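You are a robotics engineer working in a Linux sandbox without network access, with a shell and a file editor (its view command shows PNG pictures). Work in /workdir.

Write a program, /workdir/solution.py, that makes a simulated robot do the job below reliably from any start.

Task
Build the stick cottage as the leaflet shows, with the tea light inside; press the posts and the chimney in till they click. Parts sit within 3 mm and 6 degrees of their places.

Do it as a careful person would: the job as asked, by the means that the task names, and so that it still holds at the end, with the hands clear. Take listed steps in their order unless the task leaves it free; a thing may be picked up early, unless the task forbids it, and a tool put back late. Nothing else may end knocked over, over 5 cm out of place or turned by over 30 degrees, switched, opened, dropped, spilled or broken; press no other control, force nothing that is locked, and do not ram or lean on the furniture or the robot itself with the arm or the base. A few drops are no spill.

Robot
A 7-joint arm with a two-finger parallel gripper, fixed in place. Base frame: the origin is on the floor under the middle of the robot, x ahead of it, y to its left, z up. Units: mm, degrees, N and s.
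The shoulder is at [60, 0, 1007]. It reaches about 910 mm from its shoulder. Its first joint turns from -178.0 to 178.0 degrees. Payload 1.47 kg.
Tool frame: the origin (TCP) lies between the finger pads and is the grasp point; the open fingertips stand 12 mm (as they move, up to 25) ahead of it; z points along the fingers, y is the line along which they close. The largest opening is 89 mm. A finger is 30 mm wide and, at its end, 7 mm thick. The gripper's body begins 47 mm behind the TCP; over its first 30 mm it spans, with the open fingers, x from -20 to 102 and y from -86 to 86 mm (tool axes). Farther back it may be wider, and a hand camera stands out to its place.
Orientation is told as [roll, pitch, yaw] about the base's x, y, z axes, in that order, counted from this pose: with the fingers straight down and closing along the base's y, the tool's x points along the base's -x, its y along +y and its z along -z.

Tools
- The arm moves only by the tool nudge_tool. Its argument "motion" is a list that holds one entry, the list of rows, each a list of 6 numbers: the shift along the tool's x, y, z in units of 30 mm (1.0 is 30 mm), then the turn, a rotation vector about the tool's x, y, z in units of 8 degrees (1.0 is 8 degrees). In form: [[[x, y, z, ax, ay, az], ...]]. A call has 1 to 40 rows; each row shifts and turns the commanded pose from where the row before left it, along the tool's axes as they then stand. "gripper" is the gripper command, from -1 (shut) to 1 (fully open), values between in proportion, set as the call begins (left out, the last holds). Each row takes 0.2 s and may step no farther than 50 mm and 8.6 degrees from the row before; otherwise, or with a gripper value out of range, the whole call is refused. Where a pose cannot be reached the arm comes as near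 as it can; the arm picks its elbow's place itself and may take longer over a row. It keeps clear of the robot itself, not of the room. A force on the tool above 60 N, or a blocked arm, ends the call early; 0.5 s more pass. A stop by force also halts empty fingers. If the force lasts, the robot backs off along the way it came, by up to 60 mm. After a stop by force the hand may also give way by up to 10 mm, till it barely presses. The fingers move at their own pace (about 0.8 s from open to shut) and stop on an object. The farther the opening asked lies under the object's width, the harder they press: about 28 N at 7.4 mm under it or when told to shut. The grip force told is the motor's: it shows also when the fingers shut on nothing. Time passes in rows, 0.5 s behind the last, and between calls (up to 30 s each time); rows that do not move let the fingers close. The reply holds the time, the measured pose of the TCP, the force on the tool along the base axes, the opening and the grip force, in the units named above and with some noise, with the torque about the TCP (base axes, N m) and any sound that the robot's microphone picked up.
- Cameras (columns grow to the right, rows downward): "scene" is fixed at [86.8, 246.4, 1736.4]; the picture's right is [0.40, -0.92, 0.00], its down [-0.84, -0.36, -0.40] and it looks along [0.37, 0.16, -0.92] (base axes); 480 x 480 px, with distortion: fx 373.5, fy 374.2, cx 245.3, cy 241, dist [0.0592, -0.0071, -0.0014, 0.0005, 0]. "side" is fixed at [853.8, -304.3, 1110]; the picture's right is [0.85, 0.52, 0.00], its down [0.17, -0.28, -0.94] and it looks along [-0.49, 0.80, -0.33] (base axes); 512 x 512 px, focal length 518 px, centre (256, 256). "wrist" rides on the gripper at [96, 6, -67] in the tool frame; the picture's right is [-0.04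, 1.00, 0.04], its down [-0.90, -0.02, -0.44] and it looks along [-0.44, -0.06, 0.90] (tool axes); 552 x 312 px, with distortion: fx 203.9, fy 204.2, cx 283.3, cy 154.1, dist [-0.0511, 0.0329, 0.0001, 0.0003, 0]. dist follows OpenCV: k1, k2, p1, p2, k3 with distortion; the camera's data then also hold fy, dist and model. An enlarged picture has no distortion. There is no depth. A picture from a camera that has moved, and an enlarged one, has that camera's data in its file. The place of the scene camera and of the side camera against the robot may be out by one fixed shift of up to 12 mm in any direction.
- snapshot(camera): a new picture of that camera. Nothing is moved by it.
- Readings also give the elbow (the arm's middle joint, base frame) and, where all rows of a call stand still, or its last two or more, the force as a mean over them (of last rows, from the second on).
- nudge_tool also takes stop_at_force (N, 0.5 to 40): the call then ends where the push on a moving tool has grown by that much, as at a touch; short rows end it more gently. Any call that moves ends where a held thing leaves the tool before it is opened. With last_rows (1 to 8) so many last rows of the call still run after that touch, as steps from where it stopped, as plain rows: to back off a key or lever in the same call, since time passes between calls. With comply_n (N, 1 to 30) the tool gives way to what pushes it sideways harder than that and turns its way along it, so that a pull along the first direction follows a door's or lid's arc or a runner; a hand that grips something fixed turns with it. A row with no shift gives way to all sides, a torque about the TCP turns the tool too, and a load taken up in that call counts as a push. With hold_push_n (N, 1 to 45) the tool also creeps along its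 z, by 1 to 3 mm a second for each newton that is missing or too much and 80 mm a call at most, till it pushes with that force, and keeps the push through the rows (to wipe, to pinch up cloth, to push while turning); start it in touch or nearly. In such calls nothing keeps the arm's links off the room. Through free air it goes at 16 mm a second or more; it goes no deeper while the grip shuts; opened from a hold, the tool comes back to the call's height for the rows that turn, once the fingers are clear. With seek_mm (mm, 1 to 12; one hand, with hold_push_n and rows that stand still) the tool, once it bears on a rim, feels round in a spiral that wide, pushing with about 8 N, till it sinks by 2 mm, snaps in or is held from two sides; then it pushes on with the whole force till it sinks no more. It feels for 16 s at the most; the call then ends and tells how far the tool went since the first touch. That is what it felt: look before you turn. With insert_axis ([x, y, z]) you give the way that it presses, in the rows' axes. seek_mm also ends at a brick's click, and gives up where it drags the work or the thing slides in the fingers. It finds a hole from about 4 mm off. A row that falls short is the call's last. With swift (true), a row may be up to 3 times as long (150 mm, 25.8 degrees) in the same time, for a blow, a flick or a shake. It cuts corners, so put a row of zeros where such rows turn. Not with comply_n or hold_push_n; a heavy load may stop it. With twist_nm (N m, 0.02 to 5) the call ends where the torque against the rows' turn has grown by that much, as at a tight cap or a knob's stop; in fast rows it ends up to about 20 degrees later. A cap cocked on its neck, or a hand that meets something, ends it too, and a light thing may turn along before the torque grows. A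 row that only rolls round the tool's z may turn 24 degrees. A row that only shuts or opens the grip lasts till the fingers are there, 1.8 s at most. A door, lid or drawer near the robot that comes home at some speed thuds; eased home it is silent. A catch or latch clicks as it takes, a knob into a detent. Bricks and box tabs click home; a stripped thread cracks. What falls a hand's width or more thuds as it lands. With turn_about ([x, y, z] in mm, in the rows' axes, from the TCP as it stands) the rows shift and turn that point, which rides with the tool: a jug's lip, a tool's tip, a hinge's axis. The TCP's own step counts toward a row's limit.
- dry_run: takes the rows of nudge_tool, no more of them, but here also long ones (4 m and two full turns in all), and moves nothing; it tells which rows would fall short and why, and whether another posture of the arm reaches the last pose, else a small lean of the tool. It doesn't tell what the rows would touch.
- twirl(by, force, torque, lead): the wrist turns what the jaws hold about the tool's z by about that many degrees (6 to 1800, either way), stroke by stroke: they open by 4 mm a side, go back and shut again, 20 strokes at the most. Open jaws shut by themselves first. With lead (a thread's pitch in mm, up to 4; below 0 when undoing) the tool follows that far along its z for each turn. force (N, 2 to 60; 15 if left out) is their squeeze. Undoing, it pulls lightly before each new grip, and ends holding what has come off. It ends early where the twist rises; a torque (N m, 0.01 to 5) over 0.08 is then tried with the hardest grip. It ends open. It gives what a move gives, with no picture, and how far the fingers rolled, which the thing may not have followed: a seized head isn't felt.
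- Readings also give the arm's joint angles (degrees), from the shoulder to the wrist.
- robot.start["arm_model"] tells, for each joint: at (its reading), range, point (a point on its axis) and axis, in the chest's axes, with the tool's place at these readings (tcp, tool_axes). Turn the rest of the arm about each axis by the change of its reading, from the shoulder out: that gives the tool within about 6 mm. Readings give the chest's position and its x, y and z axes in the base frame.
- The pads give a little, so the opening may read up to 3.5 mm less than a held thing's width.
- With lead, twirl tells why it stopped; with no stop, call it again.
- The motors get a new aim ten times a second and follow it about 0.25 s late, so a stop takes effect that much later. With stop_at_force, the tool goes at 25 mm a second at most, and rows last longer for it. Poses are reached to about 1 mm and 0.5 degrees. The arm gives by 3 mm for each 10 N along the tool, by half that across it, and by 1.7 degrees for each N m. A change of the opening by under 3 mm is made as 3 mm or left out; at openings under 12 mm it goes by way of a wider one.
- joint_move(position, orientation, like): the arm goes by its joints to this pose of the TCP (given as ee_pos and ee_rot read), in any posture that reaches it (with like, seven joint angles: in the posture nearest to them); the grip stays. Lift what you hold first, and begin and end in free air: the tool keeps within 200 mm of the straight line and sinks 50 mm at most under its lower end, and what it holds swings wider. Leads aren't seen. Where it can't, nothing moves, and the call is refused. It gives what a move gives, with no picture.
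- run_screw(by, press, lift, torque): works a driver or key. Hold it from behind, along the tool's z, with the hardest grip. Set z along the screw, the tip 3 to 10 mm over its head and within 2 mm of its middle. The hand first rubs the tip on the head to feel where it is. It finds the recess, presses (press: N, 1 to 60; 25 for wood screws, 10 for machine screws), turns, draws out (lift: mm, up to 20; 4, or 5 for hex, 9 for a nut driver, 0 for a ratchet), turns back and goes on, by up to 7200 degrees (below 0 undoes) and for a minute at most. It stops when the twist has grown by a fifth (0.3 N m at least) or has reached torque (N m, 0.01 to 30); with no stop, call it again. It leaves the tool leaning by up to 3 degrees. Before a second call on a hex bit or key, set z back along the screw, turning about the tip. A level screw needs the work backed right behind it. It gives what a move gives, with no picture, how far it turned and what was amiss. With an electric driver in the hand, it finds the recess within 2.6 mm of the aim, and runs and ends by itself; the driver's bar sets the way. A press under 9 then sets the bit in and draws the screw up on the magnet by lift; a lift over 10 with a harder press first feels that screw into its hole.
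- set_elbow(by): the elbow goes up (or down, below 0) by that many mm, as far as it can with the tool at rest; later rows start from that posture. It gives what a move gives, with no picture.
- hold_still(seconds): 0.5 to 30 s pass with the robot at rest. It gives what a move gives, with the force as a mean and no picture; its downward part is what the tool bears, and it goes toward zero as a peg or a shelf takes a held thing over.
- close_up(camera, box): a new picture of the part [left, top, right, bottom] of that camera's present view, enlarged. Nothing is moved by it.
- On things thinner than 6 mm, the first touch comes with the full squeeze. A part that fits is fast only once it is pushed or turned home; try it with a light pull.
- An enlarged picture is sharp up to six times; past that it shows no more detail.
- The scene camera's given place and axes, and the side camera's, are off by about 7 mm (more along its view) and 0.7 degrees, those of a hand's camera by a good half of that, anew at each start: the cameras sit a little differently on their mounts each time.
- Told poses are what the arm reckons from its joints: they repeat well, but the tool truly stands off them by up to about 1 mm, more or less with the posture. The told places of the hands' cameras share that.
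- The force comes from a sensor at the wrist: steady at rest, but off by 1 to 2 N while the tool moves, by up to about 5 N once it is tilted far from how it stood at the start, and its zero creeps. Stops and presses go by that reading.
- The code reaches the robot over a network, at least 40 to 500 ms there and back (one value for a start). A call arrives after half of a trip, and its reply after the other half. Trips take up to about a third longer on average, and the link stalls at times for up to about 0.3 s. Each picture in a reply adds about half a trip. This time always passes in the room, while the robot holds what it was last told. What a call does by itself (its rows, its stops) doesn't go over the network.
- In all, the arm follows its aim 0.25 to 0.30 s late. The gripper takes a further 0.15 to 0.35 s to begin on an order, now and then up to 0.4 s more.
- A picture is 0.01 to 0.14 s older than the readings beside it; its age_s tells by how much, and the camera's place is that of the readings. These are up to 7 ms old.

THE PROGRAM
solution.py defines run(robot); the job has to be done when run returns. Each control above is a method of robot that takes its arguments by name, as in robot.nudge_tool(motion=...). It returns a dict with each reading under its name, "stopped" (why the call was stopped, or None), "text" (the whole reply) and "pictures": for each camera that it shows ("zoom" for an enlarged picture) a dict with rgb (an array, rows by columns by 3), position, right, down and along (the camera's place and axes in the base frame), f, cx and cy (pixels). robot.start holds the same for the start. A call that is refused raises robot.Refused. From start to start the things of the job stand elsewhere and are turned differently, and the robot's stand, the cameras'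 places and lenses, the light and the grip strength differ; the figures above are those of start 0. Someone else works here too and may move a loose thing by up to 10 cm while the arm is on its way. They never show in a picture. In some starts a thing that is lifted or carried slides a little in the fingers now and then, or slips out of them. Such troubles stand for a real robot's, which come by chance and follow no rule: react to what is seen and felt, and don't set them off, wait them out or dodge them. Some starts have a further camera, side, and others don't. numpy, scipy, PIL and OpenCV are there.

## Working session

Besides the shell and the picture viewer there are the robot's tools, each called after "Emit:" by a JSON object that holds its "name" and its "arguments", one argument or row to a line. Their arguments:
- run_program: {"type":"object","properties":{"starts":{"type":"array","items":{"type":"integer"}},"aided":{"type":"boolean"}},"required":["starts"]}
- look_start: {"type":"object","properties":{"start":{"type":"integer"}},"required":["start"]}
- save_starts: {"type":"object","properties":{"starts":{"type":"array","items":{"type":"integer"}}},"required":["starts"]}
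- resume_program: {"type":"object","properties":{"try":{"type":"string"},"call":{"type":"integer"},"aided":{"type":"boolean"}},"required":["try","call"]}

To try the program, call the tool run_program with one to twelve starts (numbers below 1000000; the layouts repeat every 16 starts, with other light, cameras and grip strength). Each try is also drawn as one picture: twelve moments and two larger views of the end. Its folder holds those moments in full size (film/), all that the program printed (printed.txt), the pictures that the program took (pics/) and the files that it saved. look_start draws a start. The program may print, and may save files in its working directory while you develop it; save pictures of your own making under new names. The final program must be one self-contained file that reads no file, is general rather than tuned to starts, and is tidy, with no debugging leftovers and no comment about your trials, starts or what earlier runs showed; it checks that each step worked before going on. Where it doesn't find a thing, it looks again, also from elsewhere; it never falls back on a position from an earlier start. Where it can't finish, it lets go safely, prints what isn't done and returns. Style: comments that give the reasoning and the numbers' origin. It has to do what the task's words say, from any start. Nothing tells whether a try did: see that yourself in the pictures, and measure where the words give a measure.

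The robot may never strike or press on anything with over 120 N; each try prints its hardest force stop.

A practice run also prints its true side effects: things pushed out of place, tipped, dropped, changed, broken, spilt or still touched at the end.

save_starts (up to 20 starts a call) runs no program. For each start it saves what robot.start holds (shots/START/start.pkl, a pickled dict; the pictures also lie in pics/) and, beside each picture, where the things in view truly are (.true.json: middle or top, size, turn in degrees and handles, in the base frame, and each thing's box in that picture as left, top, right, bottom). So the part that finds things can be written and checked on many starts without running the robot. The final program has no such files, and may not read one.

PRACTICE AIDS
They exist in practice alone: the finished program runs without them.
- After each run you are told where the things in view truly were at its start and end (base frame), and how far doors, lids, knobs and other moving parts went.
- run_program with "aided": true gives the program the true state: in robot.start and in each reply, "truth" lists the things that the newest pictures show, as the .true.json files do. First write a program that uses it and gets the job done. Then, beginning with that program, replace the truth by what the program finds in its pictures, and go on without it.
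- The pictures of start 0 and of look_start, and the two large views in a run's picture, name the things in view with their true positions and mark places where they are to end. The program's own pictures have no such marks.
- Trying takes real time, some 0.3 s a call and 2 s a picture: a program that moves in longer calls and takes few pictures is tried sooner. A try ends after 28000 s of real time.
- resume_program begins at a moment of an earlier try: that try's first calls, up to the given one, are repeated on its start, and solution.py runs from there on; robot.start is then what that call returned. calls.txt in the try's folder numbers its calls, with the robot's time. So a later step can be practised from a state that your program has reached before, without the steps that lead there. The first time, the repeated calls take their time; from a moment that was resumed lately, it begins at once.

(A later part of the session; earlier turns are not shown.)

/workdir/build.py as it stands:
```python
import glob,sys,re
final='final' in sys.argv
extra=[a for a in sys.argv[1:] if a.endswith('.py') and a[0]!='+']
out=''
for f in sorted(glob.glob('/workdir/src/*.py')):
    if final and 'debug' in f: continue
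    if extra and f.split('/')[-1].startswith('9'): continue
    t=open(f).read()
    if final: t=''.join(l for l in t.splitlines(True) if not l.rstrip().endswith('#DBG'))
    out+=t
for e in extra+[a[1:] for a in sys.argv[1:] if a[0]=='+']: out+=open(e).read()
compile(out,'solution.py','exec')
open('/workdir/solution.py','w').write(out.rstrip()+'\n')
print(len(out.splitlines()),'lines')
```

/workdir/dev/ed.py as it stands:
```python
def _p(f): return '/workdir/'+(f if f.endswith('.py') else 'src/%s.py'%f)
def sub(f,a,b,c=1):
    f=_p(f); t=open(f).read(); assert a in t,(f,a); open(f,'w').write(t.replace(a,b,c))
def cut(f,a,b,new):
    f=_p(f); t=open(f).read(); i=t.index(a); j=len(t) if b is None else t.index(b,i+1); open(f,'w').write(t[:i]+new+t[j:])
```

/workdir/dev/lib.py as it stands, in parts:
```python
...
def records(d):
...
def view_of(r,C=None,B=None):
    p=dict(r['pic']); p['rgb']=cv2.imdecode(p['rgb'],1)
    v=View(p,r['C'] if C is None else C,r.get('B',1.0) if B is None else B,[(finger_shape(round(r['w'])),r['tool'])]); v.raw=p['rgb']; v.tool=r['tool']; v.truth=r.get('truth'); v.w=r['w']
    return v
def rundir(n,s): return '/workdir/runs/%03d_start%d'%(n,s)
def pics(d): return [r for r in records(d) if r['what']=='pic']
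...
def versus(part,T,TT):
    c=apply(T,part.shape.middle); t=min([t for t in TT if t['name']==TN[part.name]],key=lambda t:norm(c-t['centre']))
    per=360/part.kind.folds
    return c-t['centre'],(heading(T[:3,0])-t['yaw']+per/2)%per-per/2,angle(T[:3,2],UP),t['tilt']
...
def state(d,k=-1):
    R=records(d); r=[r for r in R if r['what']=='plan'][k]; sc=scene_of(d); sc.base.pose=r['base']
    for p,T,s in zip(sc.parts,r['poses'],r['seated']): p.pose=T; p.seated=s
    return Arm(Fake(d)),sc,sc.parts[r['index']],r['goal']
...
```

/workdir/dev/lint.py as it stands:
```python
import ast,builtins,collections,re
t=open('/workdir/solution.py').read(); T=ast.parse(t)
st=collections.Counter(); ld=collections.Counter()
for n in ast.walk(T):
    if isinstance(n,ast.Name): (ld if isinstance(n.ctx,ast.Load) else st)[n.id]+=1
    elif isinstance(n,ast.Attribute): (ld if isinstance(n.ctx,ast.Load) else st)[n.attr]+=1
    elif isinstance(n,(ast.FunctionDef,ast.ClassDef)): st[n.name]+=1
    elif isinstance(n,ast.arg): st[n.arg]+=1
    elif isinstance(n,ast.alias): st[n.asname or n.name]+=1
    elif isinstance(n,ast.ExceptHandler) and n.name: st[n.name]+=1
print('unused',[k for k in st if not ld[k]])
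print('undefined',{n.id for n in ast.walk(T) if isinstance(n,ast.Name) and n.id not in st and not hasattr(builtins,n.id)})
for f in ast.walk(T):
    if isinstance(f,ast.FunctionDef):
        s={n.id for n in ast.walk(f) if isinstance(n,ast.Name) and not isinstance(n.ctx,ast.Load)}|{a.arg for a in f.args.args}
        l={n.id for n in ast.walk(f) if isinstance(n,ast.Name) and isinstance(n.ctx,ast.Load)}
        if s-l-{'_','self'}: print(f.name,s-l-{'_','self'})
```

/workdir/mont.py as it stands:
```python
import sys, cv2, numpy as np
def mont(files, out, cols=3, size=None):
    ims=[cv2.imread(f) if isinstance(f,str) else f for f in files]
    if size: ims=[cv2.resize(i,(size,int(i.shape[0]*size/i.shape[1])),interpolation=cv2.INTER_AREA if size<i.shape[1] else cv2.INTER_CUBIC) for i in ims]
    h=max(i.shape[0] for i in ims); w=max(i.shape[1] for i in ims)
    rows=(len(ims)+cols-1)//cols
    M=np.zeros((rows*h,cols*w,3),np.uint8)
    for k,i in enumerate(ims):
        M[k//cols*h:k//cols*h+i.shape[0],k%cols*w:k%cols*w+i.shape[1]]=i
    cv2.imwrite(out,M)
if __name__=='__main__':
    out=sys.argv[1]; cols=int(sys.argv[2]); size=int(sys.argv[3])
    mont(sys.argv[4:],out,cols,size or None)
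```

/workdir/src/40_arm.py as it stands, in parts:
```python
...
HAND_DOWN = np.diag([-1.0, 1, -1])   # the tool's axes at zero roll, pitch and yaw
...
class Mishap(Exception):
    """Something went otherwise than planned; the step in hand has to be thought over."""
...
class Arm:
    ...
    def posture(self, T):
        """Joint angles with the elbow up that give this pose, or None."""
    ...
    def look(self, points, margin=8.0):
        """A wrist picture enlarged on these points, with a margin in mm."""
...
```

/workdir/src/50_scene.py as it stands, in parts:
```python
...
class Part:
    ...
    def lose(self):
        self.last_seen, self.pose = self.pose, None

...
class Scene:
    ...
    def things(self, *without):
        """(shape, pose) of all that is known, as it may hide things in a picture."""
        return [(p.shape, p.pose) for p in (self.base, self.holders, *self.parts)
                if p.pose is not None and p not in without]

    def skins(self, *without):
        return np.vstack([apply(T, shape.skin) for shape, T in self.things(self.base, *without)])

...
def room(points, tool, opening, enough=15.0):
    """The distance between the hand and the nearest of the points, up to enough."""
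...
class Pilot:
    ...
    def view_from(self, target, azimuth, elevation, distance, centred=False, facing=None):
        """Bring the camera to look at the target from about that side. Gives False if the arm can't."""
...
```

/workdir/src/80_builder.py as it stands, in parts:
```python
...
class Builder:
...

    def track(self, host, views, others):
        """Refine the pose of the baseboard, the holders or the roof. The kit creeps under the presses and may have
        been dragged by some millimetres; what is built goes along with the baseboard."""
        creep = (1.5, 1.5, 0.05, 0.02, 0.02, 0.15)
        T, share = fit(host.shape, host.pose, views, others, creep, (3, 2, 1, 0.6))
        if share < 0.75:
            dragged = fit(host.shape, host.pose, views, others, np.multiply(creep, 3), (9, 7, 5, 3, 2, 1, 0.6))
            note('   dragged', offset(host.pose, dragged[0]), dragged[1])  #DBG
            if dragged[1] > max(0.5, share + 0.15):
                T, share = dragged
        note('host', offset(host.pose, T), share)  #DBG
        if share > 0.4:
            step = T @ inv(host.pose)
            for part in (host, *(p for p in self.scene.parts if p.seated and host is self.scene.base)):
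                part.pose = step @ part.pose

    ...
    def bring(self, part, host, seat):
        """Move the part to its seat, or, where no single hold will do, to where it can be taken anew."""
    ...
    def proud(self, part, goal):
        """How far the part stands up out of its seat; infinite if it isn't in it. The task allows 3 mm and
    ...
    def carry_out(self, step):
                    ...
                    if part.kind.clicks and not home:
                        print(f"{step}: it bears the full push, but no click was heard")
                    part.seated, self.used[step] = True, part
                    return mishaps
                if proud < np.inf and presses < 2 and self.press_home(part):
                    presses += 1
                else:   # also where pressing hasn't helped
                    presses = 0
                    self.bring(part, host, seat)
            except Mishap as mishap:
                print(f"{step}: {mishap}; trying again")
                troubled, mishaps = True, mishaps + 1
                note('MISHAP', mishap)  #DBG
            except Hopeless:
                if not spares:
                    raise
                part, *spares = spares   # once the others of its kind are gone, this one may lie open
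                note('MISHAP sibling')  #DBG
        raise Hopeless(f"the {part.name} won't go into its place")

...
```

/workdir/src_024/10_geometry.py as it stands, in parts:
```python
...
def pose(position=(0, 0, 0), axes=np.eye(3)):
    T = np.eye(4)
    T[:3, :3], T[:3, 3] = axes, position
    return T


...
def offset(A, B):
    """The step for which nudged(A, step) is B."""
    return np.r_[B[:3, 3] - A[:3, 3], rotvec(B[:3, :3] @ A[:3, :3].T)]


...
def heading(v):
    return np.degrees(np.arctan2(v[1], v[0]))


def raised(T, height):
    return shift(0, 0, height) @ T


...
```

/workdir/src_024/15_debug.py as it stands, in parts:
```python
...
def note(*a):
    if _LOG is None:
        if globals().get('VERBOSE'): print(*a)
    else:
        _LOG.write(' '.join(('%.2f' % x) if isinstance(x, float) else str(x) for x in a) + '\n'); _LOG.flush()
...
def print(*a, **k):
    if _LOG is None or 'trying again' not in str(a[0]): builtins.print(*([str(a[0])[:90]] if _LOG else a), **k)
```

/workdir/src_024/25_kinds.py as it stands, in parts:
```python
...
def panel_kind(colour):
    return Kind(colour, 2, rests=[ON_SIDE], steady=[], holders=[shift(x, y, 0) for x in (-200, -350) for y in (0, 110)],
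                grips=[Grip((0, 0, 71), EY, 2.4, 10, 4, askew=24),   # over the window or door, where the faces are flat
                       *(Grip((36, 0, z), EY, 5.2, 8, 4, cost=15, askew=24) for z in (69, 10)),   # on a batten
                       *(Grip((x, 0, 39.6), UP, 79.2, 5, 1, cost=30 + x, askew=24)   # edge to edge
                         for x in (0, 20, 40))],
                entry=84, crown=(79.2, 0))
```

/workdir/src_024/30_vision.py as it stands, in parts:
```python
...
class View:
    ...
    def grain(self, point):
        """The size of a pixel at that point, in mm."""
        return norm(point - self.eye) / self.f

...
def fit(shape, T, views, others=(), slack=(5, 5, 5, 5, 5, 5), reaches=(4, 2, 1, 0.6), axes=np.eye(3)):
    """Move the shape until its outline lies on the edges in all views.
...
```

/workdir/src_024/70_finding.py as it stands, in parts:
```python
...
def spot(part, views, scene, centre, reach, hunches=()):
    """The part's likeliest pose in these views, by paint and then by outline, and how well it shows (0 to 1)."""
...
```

```bash
cd /workdir && export OMP_NUM_THREADS=1 OPENBLAS_NUM_THREADS=1; python3 dev/lg.py 026_start415 "STEP fence" 0 0 62 | grep -v "dry\|out of reach" | cut -c1-110 | tr '\n' '|' | sed 's/| shown/ s/g; s/| pic/ pic/g' | tr '|' '\n' | awk '/STEP/{n++} n<2'; python3 dev/show.py 026_start415 3 146-151 158-160; grep -n "FENCE = " -A8 src/25_kinds.py
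```

```text
STEP fence
PLAN fence True 27.86 slant 29.76 29.98 askew 0.00 short 0 w 3.74
 .443 t561/769 [700.4 1.3 842.5] [-0.7 -29.7 -67.6] F [-0.3 -0.3 -0.1] w 21.70  pic 146
confirm [ 0.66 -0.31 0.09 0.17 -0.3 0.12] s 0.98
 .445 t562/770 [699.7 0.9 828.0] [-0.1 -29.7 -67.9] F [-0.3 -0.3 -0.1] w 21.70 
 .446 t565/771 [700.2 2.0 788.6] [-0.1 -29.7 -67.9] F [-0.2 -0.2 0.4] w 21.70  pic 147
confirm [ 0.23 -0.56 0.18 0.09 0.07 -0.07] s 0.99 s 0.93
 .448 t567/775 [700.2 2.0 788.7] [-0.5 -29.3 -67.7] F [-0.2 0. 0.2] w 3.60 
 .449 t569/777 [700.7 2.0 818.7] [-0.5 -29.3 -67.7] F [-0.2 -0.2 -0.4] w 3.60 
 .451 t574/782 [492.1 313.9 823.6] [-0.2 -30.2 -52.1] F [-0.1 -0.1 -0.3] w 3.60  pic 148
 evidence 0.20
SLID [ 7.5 -0.2 9. 0.04 0. 0.95] s 0.94
 .453 t575/784 [492.6 312.5 823.9] [-0.1 -30.2 -51.1] F [-0.3 -0.2 -0.7] w 3.60  pic 149
host [ 0.76 0.28 -0.01 0. 0. 0.09] 0.83
 .455 t576/786 [493.5 311.9 818.8] [-0.9 -30.0 -50.7] F [-0.5 -0.2 -0.1] w 3.60 
 .456 t578/787 [493.8 313.0 817.6] [-0.9 -30.0 -50.7] F [-0.3 -0.1 -0.3] w 3.60 
 .457 t579/789 [494.2 312.4 818.5] [-0.3 -30.2 -50.5] F [ 0. -0.1 0. ] w 3.60 
 .458 t580/792 [494.1 312.7 811.1] [-0.2 -30.2 -51.1] F [-0.2 -0.2 0.1] w 3.60 TOUCH
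 .459 t582/794 [494.0 312.1 809.2] [-0.2 -30.2 -51.0] F [-0.3 -0.3 0.1] w 3.60 
 .460 t583/796 [493.7 312.6 807.7] [-0.2 -30.2 -51.0] F [-0.7 0.4 1.1] w 3.60 
 .461 t584/798 [493.7 312.2 807.6] [-0.2 -30.2 -51.0] F [-0.3 -0.2 0. ] w 3.60 
 .462 t585/802 [494.0 313.5 805.1] [-1.0 -29.9 -50.7] F [-0.1 -0.2 0.5] w 3.60 TOUCH
lowered [-0.03 0.95 0.8 ]
 .463 t587/805 [494.0 313.5 805.1] [-1.0 -29.9 -50.7] F [-0.1 -0.1 -0.1] w 14.10  pic 150
 .465 t589/807 [494.8 313.7 859.6] [-1.0 -29.9 -50.7] F [ 0. -0.1 -0.5] w 14.10  pic 151
confirm [-0.59 -0.42 -0.04 0.29 -0.41 -0.13] s 0.78 s 0.93
sits [-0.75 -0.54 -0.04] 0.52
56:FENCE = Kind("white", 2, rests=[ON_SIDE], steady=[ON_SIDE], holders=[shift(365, y, 0) for y in (-90, 10)],
57-             grips=[Grip((0, 0, 33), EY, 4, 8, 2, askew=12),
58-                    Grip((0, 0, 32), EX, 60, 8, 1, cost=30, askew=18),   # by the rail's ends
59-                    Grip((0, 0, 9), EX, 60, 8, 1, cost=35, askew=18),   # by the foot's ends
60-                    Grip((22, 0, 9), EY, 4, 8, 2, cost=20, askew=24)],
61-             entry=12, crown=(47, 12))
62-
63-
64-def panel_kind(colour):
```

View /workdir/v/show.png

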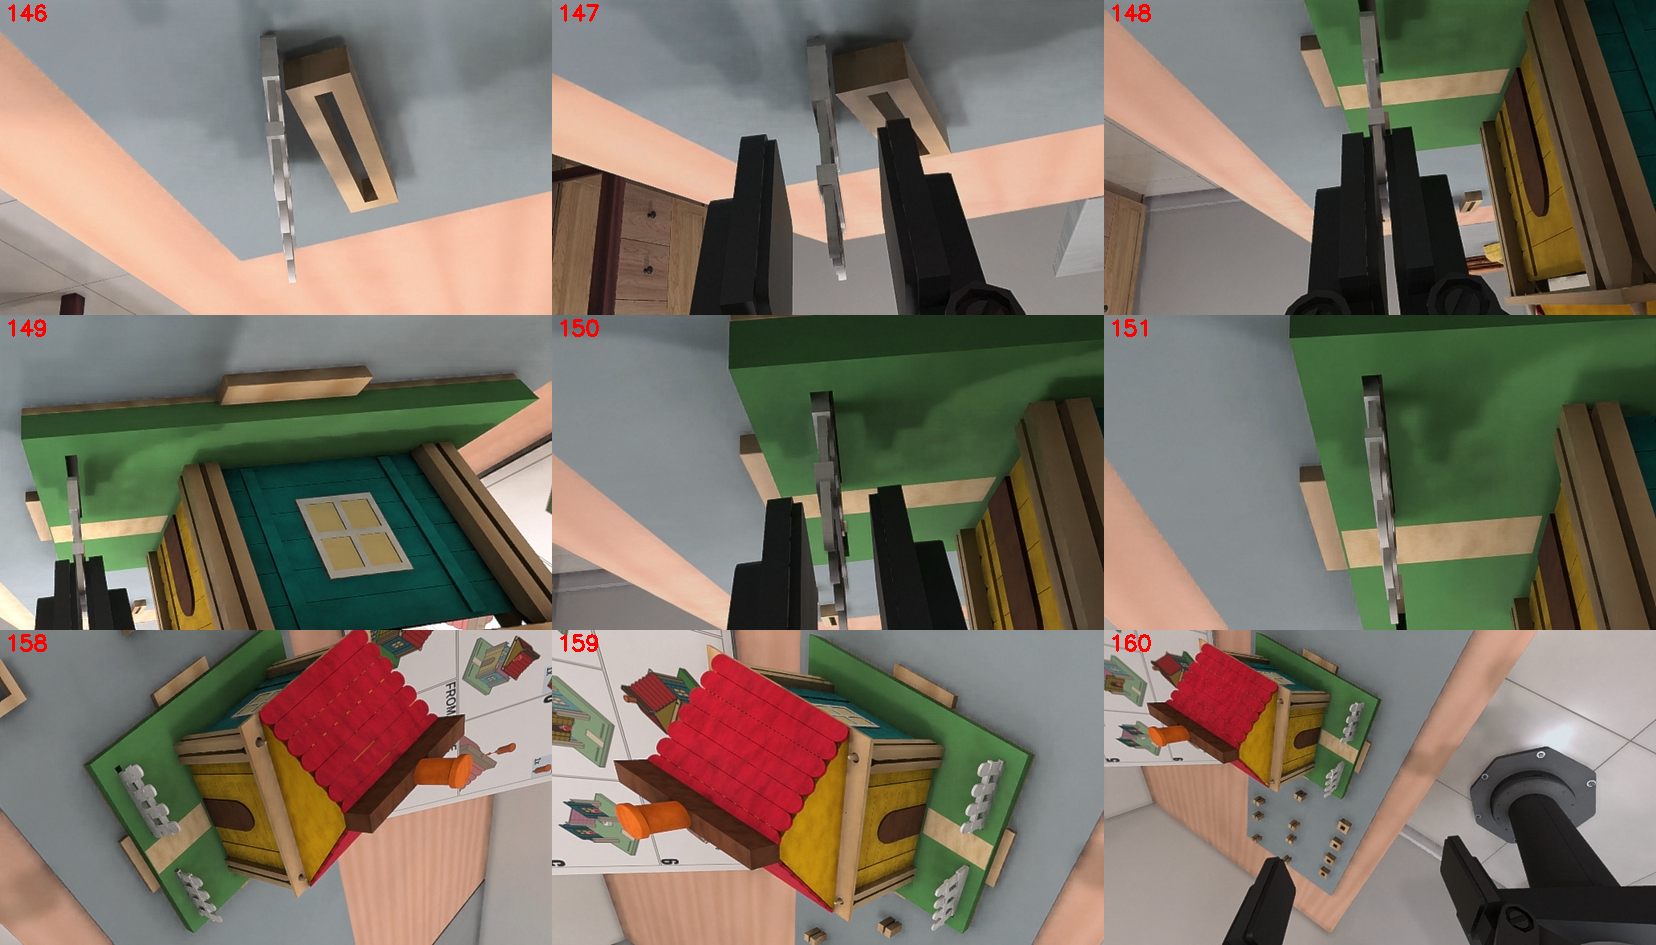

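```bash
cd /workdir && export OMP_NUM_THREADS=1 OPENBLAS_NUM_THREADS=1; grep -n "^SURE" src/70_finding.py; awk '/^def spot/{f=1} f&&/^def /&&!/^def spot/{exit} f' src/70_finding.py; cat > /tmp/t.py <<'E'
import sys; sys.path.insert(0,'/workdir/dev')
from lib import *
d=rundir(26,415); arm,sc,part2,goal=state(d); part2.pose=goal; part2.seated=True; P=pics(d)
part=[p for p in sc.parts if p.name=='fence' and p is not part2][0]
V=[view_of(P[i]) for i in (158,159)]
for p in (part,part2):
    for v in V:
        T,s=fit(p.shape,p.pose,[v],sc.things(p),(1.5,.5,3,1,4,1),(4,2,1,.6),p.pose[:3,:3]); print(offset(p.pose,T),round(s,2),round(v.grain(p.middle),2))
T0=part.pose; part.seated=False; part.lose(); VERBOSE=0
T,q=spot(part,V,sc,T0[:3,3],260,[T0]); print(offset(T0,T),q,versus(part,T,P[159]['truth']))
E
python3 /tmp/t.py
```

```text
5:SURE = 0.58   # how well a part has to show to count as found
def spot(part, views, scene, centre, reach, hunches=()):
    """The part's likeliest pose in these views, by paint and then by outline, and how well it shows (0 to 1)."""
    shape, others, body = part.shape, scene.things(part), np.array(part.kind.body) * scene.scale
    pivot = shift(0, 0, np.mean(body if len(body) else painted_points(shape, part.kind.colour)[:, 2]))

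    def changed(T, change):
        return T @ pivot @ change @ inv(pivot)

    def nearest_views(T):
        middle = apply(T, shape.middle)
        return sorted((v for v in views if v.holds(v.project(middle), -20)), key=lambda v: v.grain(middle))[:7]

    def tried(T, painted):
        reaches = (9, 6, 4, 2, 1) if shape.radius > 60 else (4, 3, 2, 1)
        T, share = fit(shape, T, nearest_views(T), others, (4, 4, 4, 8, 8, 15), reaches)
        note('   cand', part.name, apply(inv(scene.kit) @ T, shape.middle).round(), round(angle(T[:3, 2], UP)), painted, share)  #DBG
        corners = apply(T, shape.hull)
        sunk = np.max(np.minimum(scene.floor(corners, spread=-3.0), scene.levels[1]) - corners[:, 2])
        return T, painted, np.sqrt(painted * share) - 0.05 * ramp(unrest(part, T), 10, 40) - 0.2 * ramp(sunk, 2.5, 6)

    found = []
    for T, painted in [(T, 0.7) for T in hunches] + likely_poses(part, views, scene, centre, reach):
        found.append(tried(T, painted))
        if found[-1][2] > 0.68:   # wrong poses stay under 0.6
            break
    if not found:
        return None, 0.0
    # A poor fit may be off by a stick's width. And the paint hardly tells how a post is turned about its length,
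    # or which end of a part is which.
    jumps = [pose(way * shape.radius / 6) for way in (EX, -EX, EY, -EY, UP, -UP)] if found[-1][2] <= 0.68 else []
    twists, slides = ([turn(0, 0, 30), turn(0, 0, 60)], range(-24, 25, 8)) if part.kind is POST else ([], [0])
    for changes in (jumps, jumps, twists, [UPRIGHT, ON_HEAD]):
        T, painted, _ = max(found, key=lambda f: f[2])
        found += [tried(changed(T, Q), painted) for Q in changes]
    T, painted, quality = max(found, key=lambda f: f[2] + 0.03 * f[0][2, 2])   # in doubt, the right way up
    if len(body):   # most of the outline fits as well shifted along the body, or end for end: only the ends tell
        options = [tried(changed(T, Q @ shift(0, 0, z)), painted)[0] for Q in (UPRIGHT, ON_HEAD) for z in slides]
        T = max([T, *options], key=lambda P: ends_shown(shape, P, nearest_views(T), others, body) + 0.05 * (P is T))
    if part.kind.colour in ("pink", "teal"):
        T = changed(T, ON_HEAD) if upended(part, T, views) else T
        if part.blotches is None and quality >= SURE:
            part.blotches = mottling(part, T, views)
    return scene.grounded(part, T), quality


[ 0.    0.12  1.79 -1.19 -0.54 -0.12] 0.23 0.8
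[ 0.07 -0.    1.46 -0.83 -0.58  0.22] 0.39 0.94
[ 0.36 -0.83 -0.86  0.66 -0.03  0.14] 0.59 0.92
[ 0.26 -0.16 -0.54  0.18  0.02  0.13] 0.71 0.82
[  4.12  -5.14   5.73 -10.93  -7.98   0.5 ] 0.7489064014572684 (array([-0.1 , -0.54, -0.2 ]), np.float64(-0.4638819146993569), np.float64(13.527583134511199), 13)
```

```bash
cd /workdir && export OMP_NUM_THREADS=1 OPENBLAS_NUM_THREADS=1; sed -n 1,45p src/25_kinds.py; for s in 413 404 436 443; do echo "== $s"; awk '/STEP fence/{f=1} f' runs/026_start$s/log.txt | grep -E "^(STEP|PLAN|confirm|hold|SLID|host|lowered|sits)|evidence" | sed -E 's/ +/ /g; s/PLAN fence True//; s/askew.*//; s/confirm/c/; s/evidence/e/; s/(\[ ?[-0-9.]+ [-0-9.]+ [-0-9.]+)[^]]*\]/\1]/' | tr '\n' ' ' | sed 's/STEP/\nSTEP/g'; echo; done; python3 dev/lg.py 026_start420 "no clear way up" 0 14 6 | grep -v "shown\|pic" | cut -c1-120
```

```text
# ----------------------------------------------------------------------------
# How each kind of part can lie, be held and go in.
# ----------------------------------------------------------------------------


@dataclass
class Grip:
    """A way to hold a part. The hand may come from any side round the closing axis."""
    anchor: tuple     # the point that should lie between the pads
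    axis: np.ndarray  # the fingers close along this
    width: float
    bite: float       # how far the fingertips should pass the anchor
    least: float      # how far within a pad's edges the anchor has to lie at least
    cost: float = 0.0
    askew: int = 0    # a thin part turns to the pads as they close, from this many degrees off


@dataclass
class Kind:
    colour: str       # the paint by which it is spotted
    folds: int        # it looks the same at so many turns about its z
    rests: list       # how else than upright it can lie on a level top
    steady: list      # the ways in which it may be put down there; with none, it is leant on a post
    holders: list     # its poses in the kit board's holders
    grips: list
    entry: float      # how far it goes into its seat
    crown: tuple      # the height at which, and the opening with which, the fingertips can press on it
    clicks: bool = False
    wobble: int = 0   # by how many degrees it can tip between the shut pads
    body: tuple = ()  # the span of z over which it looks the same end for end, if that is most of it

    @cached_property
    def spins(self):
        return [turn(0, 0, 360 * i / self.folds) for i in range(self.folds)]


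ROUND = 24
UPRIGHT, ON_SIDE, ON_HEAD = np.eye(4), turn(90, 0, 0), turn(180, 0, 0)
POST = Kind("wood", 4, rests=[ON_SIDE], steady=[ON_SIDE],
            holders=[shift(x, -115, 13) for x in (-160, -222, -284, -346)],
            grips=[*(Grip((0, 0, z), EY, 16, 14, 2, cost=(70 - z) / 5) for z in range(70, 0, -15)),
                   Grip((0, 0, -7), EY, 10, 3, 2, cost=20)],   # by the tenon
            entry=11, crown=(84, 6), clicks=True, body=(4, 80))
LIGHT = Kind("white", ROUND, rests=[ON_SIDE, turn(136, 0, 0)], steady=[UPRIGHT, ON_SIDE], holders=[],
             grips=[Grip((0, 0, 16), EY, 35, 6, 1), Grip((0, 0, 5), EY, 35, 6, 1, cost=10)],
== 413

STEP fence  36.02 slant 44.98 45.00  c [ 0.48 0.03 0.15] c [ 0.18 0.05 0.12]  e 0.55 hold [ 0. 0.22 -0.] host [ 0.37 -0.62 -0.] 0.87 lowered [-0.07 0.41 0.82] c [-0.09 -0.03 0.46] sits [-0.16 -0.07 0.46] 0.42 
STEP fence  36.41 slant 0.60 0.06  c [ 0.48 -0.13 -0.01] c [ 0.34 0.26 -0.07]  e 0.60 hold [ 1.43 0.09 0.48] host [ 0.05 0.78 -0.02] 0.89 lowered [ 0.96 0.22 11.59]  e 0.61 hold [1.43 0.12 0.48] host [-0.2 -0.16 -0.02] 0.87 lowered [ 0.66 0.1 11.72]  e 0.61 hold [ 1.43 -0.03 0.48] host [ 0.37 0.13 -0.] 0.86 lowered [ 2.2 1.31 11.92]  e 0.58 hold [ 1.43 0.19 -0.03] host [-0.29 -0.28 -0.02] 0.86 lowered [-0.45 -0.36 0.55] c [ 0.35 0.4 1.06] sits [-0.16 -0. 1.05] 1.69 host [-0.36 0.23 -0.01] 0.67 
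== 404

STEP fence  25.37 slant 29.57 30.01  c [-0.81 -1.76 0.04] c [ 0.02 -0.19 -0.01]  e 0.36 hold [-0. 0.01 0.5] host [ 0.9 0.18 0.] 0.85 lowered [ 0.02 -0.21 12.05]  e 0.39 hold [-0.5 0.04 1.] host [-0.08 -0.29 0.] 0.84 lowered [0.28 0.47 0.67] c [ 0.15 0.11 0.7] sits [0.14 0.15 0.7] 0.11 
STEP fence  29.58 slant 29.81 29.99  c [-0.23 -1.21 -0.13] c [ 0.21 -0.05 -0.07]  28.15 slant 30.05 29.99  c [-0.3 0.79 0.03] c [-0.02 0.08 0.1]  e 0.43 hold [-0. 0.19 0.] host [-0.76 1.02 0.01] 0.86 lowered [-0.12 0.96 1.34] c [ 0.3 0.55 0.55] sits [0.06 0.47 0.55] 0.81 host [-0.04 -0.36 0.03] 0.65 
== 436

STEP fence  28.59 slant 30.65 30.02  c [-0.54 -0.05 -0.09] c [-0.06 0.04 -0.]  e 0.36 hold [ 0. -0.27 -0.5] host [-0.08 -0.23 -0.] 0.89 lowered [ 0.09 0.7 11.33]  e 0.29 hold [ 0. -0.22 -0.5] host [ 0.02 -0.34 0.] 0.88 lowered [ 0.87 -0.41 0.2] c [ 0.18 0.24 0.32] sits [0.12 0.11 0.32] 0.62 
STEP fence  27.56 slant 29.97 29.98  c [ 0.1 -0.16 -0.07] c [-0.37 -0.24 -0.02]  e 0.39 hold [-0. -0.02 -0.] host [ 0.31 0.6 -0.01] 0.90 lowered [-0.24 0.29 -0.16] c [-0.11 -0.17 0.31] sits [-0.2 0.02 0.31] 0.56 host [-0.12 -0.23 0.01] 0.65 
== 443

STEP fence  31.46 slant 30.23 30.01  c [-0.05 0.19 -0.01] c [-0.09 0.14 -0.07]  e 0.60 hold [-0. 0.12 -0.] host [ 0.77 0.48 -0.01] 0.89 lowered [ 0.1 -0.18 -0.22] c [ 0. 0.02 -0.08] sits [ 0.03 0.09 -0.08] 0.30 
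STEP fence  30.24 slant 30.36 29.99  c [ 0.5 -0.16 0.07] c [ 0.28 0.24 0.02]  e 0.45 hold [ 0.5 -0.05 0.] host [ 0.45 0.06 -0.01] 0.87 lowered [ 0.99 0.39 10.81]  e 0.44 hold [-0. -0.03 -0.5] host [-0.06 0.04 -0.] 0.88 lowered [0.4 0.05 0.4] c [ 0.11 -0.05 -0.48] sits [ 0.28 0.08 -0.48] 0.54 host [-0.62 -0.62 0.01] 0.65 
host [ 0.3 -0.33 0. 0. 0. 0. ] 0.59
 .387 t562/788 [478.5 407.7 887.6] [15.6 -29.5 131.6] F [ 0.1 0.4 -1. ] w 3.60 
 .388 t570/794 [478.6 408.4 807.9] [15.4 -29.1 131.6] F [ 0.2 0.4 -0.6] w 3.60 TOUCH
lowered [0.27 0.87 1.66]
 .389 t572/796 [478.6 408.4 807.9] [15.4 -29.1 131.6] F [ 0. 0.2 -1. ] w 11.90 
 .391 t574/798 [486.9 417.7 861.6] [15.4 -29.0 131.6] F [ 0.1 0.4 -0.9] w 11.90 
confirm [ 0.58 0.95 -0.36 -2.32 0.47 0.27]
PLAN window panel True 38.97 slant 60.01 30.02 askew 0.00 short 0 w 2.26
 no route
 no route
MISHAP there is no clear way up for the arm
 .395 t577/802 [494.3 427.7 914.3] [15.5 -29.0 131.6] F [ 0. 0.2 -0.9] w 11.90 
PLAN window panel True 39.66 slant 60.01 30.02 askew 0.00 short 0 w 2.26
 .399 t583/806 [493.4 419.0 867.5] [27.4 -55.8 116.6] F [ 0.5 0.3 -1.1] w 20.20 
confirm [ 0.8 -0.14 -0.36 0.3 0.58 0.02]
```

```bash
cd /workdir && export OMP_NUM_THREADS=1 OPENBLAS_NUM_THREADS=1; cat > /tmp/e.py <<'E'
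import sys; sys.path.insert(0,'/workdir/dev')
from ed import *
sub('25_kinds','''    clicks: bool = False
''','''    clicks: bool = False
    thin: bool = False
''')
sub('25_kinds','entry=12, crown=(47, 12))','entry=12, crown=(47, 12), thin=True)')
sub('25_kinds','entry=84, crown=(79.2, 0))','entry=84, crown=(79.2, 0), thin=True)')
sub('80_builder','''    def track(self''','''    def check_face(self, part):
        """The hand that sets a thin part sees only its edge. Whether it is down at both ends shows from the side."""
        face = part.pose[:3, 1] if part.pose[:3, 1] @ (self.arm.shoulder - part.middle) > 0 else -part.pose[:3, 1]
        share = 0.0
        if self.pilot.view_from(part.middle, heading(face), 42, 230):
            T, share = fit(part.shape, part.pose, [self.arm.look(part.corners)], self.scene.things(part),
                           (1.5, 0.7, 3, 1, 4, 1), axes=part.pose[:3, :3])
            note('face', offset(part.pose, T), share)  #DBG
        if share < 0.55:
            part.lose()
            raise Mishap(f"the {part.name} doesn't show as it should from the side")
        T[:2, 3] = part.pose[:2, 3]   # that was seen better from above
        part.pose = T

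    def track(self''')
sub('80_builder','''                    self.bring(part, host, seat)
''','''                    self.bring(part, host, seat)
                    if part.kind.thin and part.pose is not None and self.proud(part, host.pose @ seat) < np.inf:
                        self.check_face(part)
''')
E
python3 /tmp/e.py && python3 build.py; cat > /tmp/a.py <<'E'
import sys; sys.path.insert(0,'/workdir/dev')
from lib import *
d=rundir(26,420); R=[r for r in records(d) if r['what']=='plan']; k=[i for i,r in enumerate(R) if 391<=r['n']<=393][0]
arm,sc,part,goal=state(d,k)
def P(p,r): return pose(p,Rotation.from_euler('xyz',r,True).as_matrix()@HAND_DOWN)
T=P([486.9,417.7,861.6],[15.4,-29,131.6]); print([round(room(sc.skins(),raised(T,h),12),1) for h in range(0,60,7)], arm.posture(T))
print([l for l in open(d+'/log.txt') if ' .391 ' in l])
E
python3 /tmp/a.py
```

```text
2302 lines
[np.float64(1.2), np.float64(0.5), np.float64(0.0), np.float64(5.0), np.float64(10.9), 15.0, 15.0, 15.0, 15.0] [34.28 47.78  0.   66.05 25.48 87.39 72.67]
['      .391 t574/798 [486.9, 417.7, 861.6] [15.4, -29.0, 131.6] F [ 0.1  0.4 -0.9] w 11.90 q [43, 49, -15, 65, 35, 91, 67]  \n']
```

```bash
cd /workdir && ls && ls src dev && wc -l src/*.py solution.py && python3 dev/lint.py
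```

```text
build.py
dev
mont.py
pics
plan.py
runs
shots
solution.py
solution_024.py
src
src_011
src_014
src_017
src_019
src_020
src_022
src_023
src_024
st
start0
tr.py
v
dev:
back.py
base0.py
cal.py
cal0.pkl
cases.py
design.py
det.py
dims.py
dims2.py
drop.py
e1.py
e2.py
e3.py
e4.py
e5.py
ed.py
fe.py
flip.py
hostt.py
hues.py
hv.py
inhand.py
jam.py
leaf.py
leaf2.py
lg.py
lib.py
lint.py
mc.py
near.py
ovh.py
plans.py
recase.py
rect.py
refind.py
seeds.py
sh.py
show.py
slide.py
slips.py
sm.py
tex.py
tex2.py
track.py
way.py
wh.py
zs.py

src:
10_geometry.py
15_debug.py
20_models.py
25_kinds.py
30_vision.py
40_arm.py
50_scene.py
60_setup.py
70_finding.py
75_planning.py
80_builder.py
90_run.py
   166 src/10_geometry.py
    34 src/15_debug.py
   132 src/20_models.py
    73 src/25_kinds.py
   260 src/30_vision.py
   263 src/40_arm.py
   286 src/50_scene.py
   145 src/60_setup.py
   216 src/70_finding.py
   284 src/75_planning.py
   399 src/80_builder.py
    44 src/90_run.py
  2302 solution.py
  4604 total
unused ['run', '__init__', '__getattr__', '__str__', '_', 'dev_part']
undefined set()
__init__ {'_LOG'}
```

```bash
cd /workdir && cat build.py && cat dev/sm.py && ls tries 2>/dev/null | tail -30
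```

```text
import glob,sys,re
final='final' in sys.argv
extra=[a for a in sys.argv[1:] if a.endswith('.py') and a[0]!='+']
out=''
for f in sorted(glob.glob('/workdir/src/*.py')):
    if final and 'debug' in f: continue
    if extra and f.split('/')[-1].startswith('9'): continue
    t=open(f).read()
    if final: t=''.join(l for l in t.splitlines(True) if not l.rstrip().endswith('#DBG'))
    out+=t
for e in extra+[a[1:] for a in sys.argv[1:] if a[0]=='+']: out+=open(e).read()
compile(out,'solution.py','exec')
open('/workdir/solution.py','w').write(out.rstrip()+'\n')
print(len(out.splitlines()),'lines')
# summary of a run: mishaps and final truth against the seats
import sys; sys.path.insert(0,'/workdir/dev')
from lib import *
import re
SE={'grooved post':[(x,y,41,0,90) for x,y in SOCKETS],'battery tea light':[(0,28,10.5,0,1)],'plain wall panel':[(0,88,39.6,0,180)],'window panel':[(x,28,39.6,90,180) for x in(-60,60)],'door panel':[(0,-32,39.6,0,180)],'stick roof':[(0,28,119.5,0,180)],'chimney':[(0,28,162.5,0,1)],'picket fence':[(x,y,11.5,0,180) for x,y in SLOTS]}
for d in sorted(glob.glob('/workdir/runs/%03d_start*'%int(sys.argv[1])),key=lambda d:int(d.split('start')[1])):
    s=int(d.split('start')[1])
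    if len(sys.argv)>2 and str(s) not in sys.argv[2:]: continue
    if not os.path.exists(d+'/log.txt'): continue
    L=open(d+'/log.txt').read().splitlines(); out=[]; step=''
    for l in L:
        m=re.match(r' +\.(\d+) t(\d+)',l)
        if m: call,t=m.groups()
        if l.startswith('STEP'): step=l[5:9]
        if l.startswith('MISHAP') and ('left the tool' in l or 'DROPPED' in l): out.append('%s@%s:%s'%(step,call,'DROP' if 'DROPPED' in l else 'SLIP'))
        elif l.startswith('MISHAP'): out.append('%s@%s:%s'%(step,call,l[7:75]))
        if l.startswith('SLID') and not (out and out[-1].startswith(step+'@'+call)): out.append('%s@%s:SLID'%(step,call))
        if l.startswith('PLAN') and ' False ' in l: out.append(step+':detour')
        if l.startswith('lowered') and float(l.replace('[',' ').replace(']',' ').split()[3])>3.5: out.append('%s@%s:rim'%(step,call))
        if l.startswith('searched'): out.append('s%s'%re.search(r'-?\d\.\d\d',l).group())
        if 'heard' in l and 'snap' not in l and 'thud' not in l: out.append('%s@%s:%s'%(step,call,l[l.index('heard')+8:]))
        if re.match(r'\w*\.?\w*(Error|Hopeless|NoWay|Mishap|Refused)',l): out.append('!! '+l[:110])
    res=''
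    try:
        R=records(d); P=[r for r in R if r['what']=='pic']; sc=scene_of(d); TT=P[-1]['truth']
        if TT:
            b=[t for t in TT if t['name']=='garden baseboard']; B=sc.base.pose.copy()
            if b: res='creep %.1f '%norm(b[0]['centre'][:2]-B[:2,3]); B[:2,3]=b[0]['centre'][:2]
            e=[(min(norm(apply(B,np.array(q[:3])*sc.scale)-t['centre']) for q in SE[t['name']]),t['tilt'],t['name']) for t in TT if t['name'] in SE]
            res+='n%d worst %.1f %s tilt %d'%(len(e),max(e)[0],max(e)[2][-5:],max(x[1] for x in e))
    except Exception as ex: res=repr(ex)[:40]
    print('%d(L%d) t%s snaps %d %s %s|'%(s,s%16,t,sum('snap' in l for l in L),'BUILT' if 'is built' in open(d+'/printed.txt').read() else 'FAIL',res),'; '.join(out)[:1500])
```

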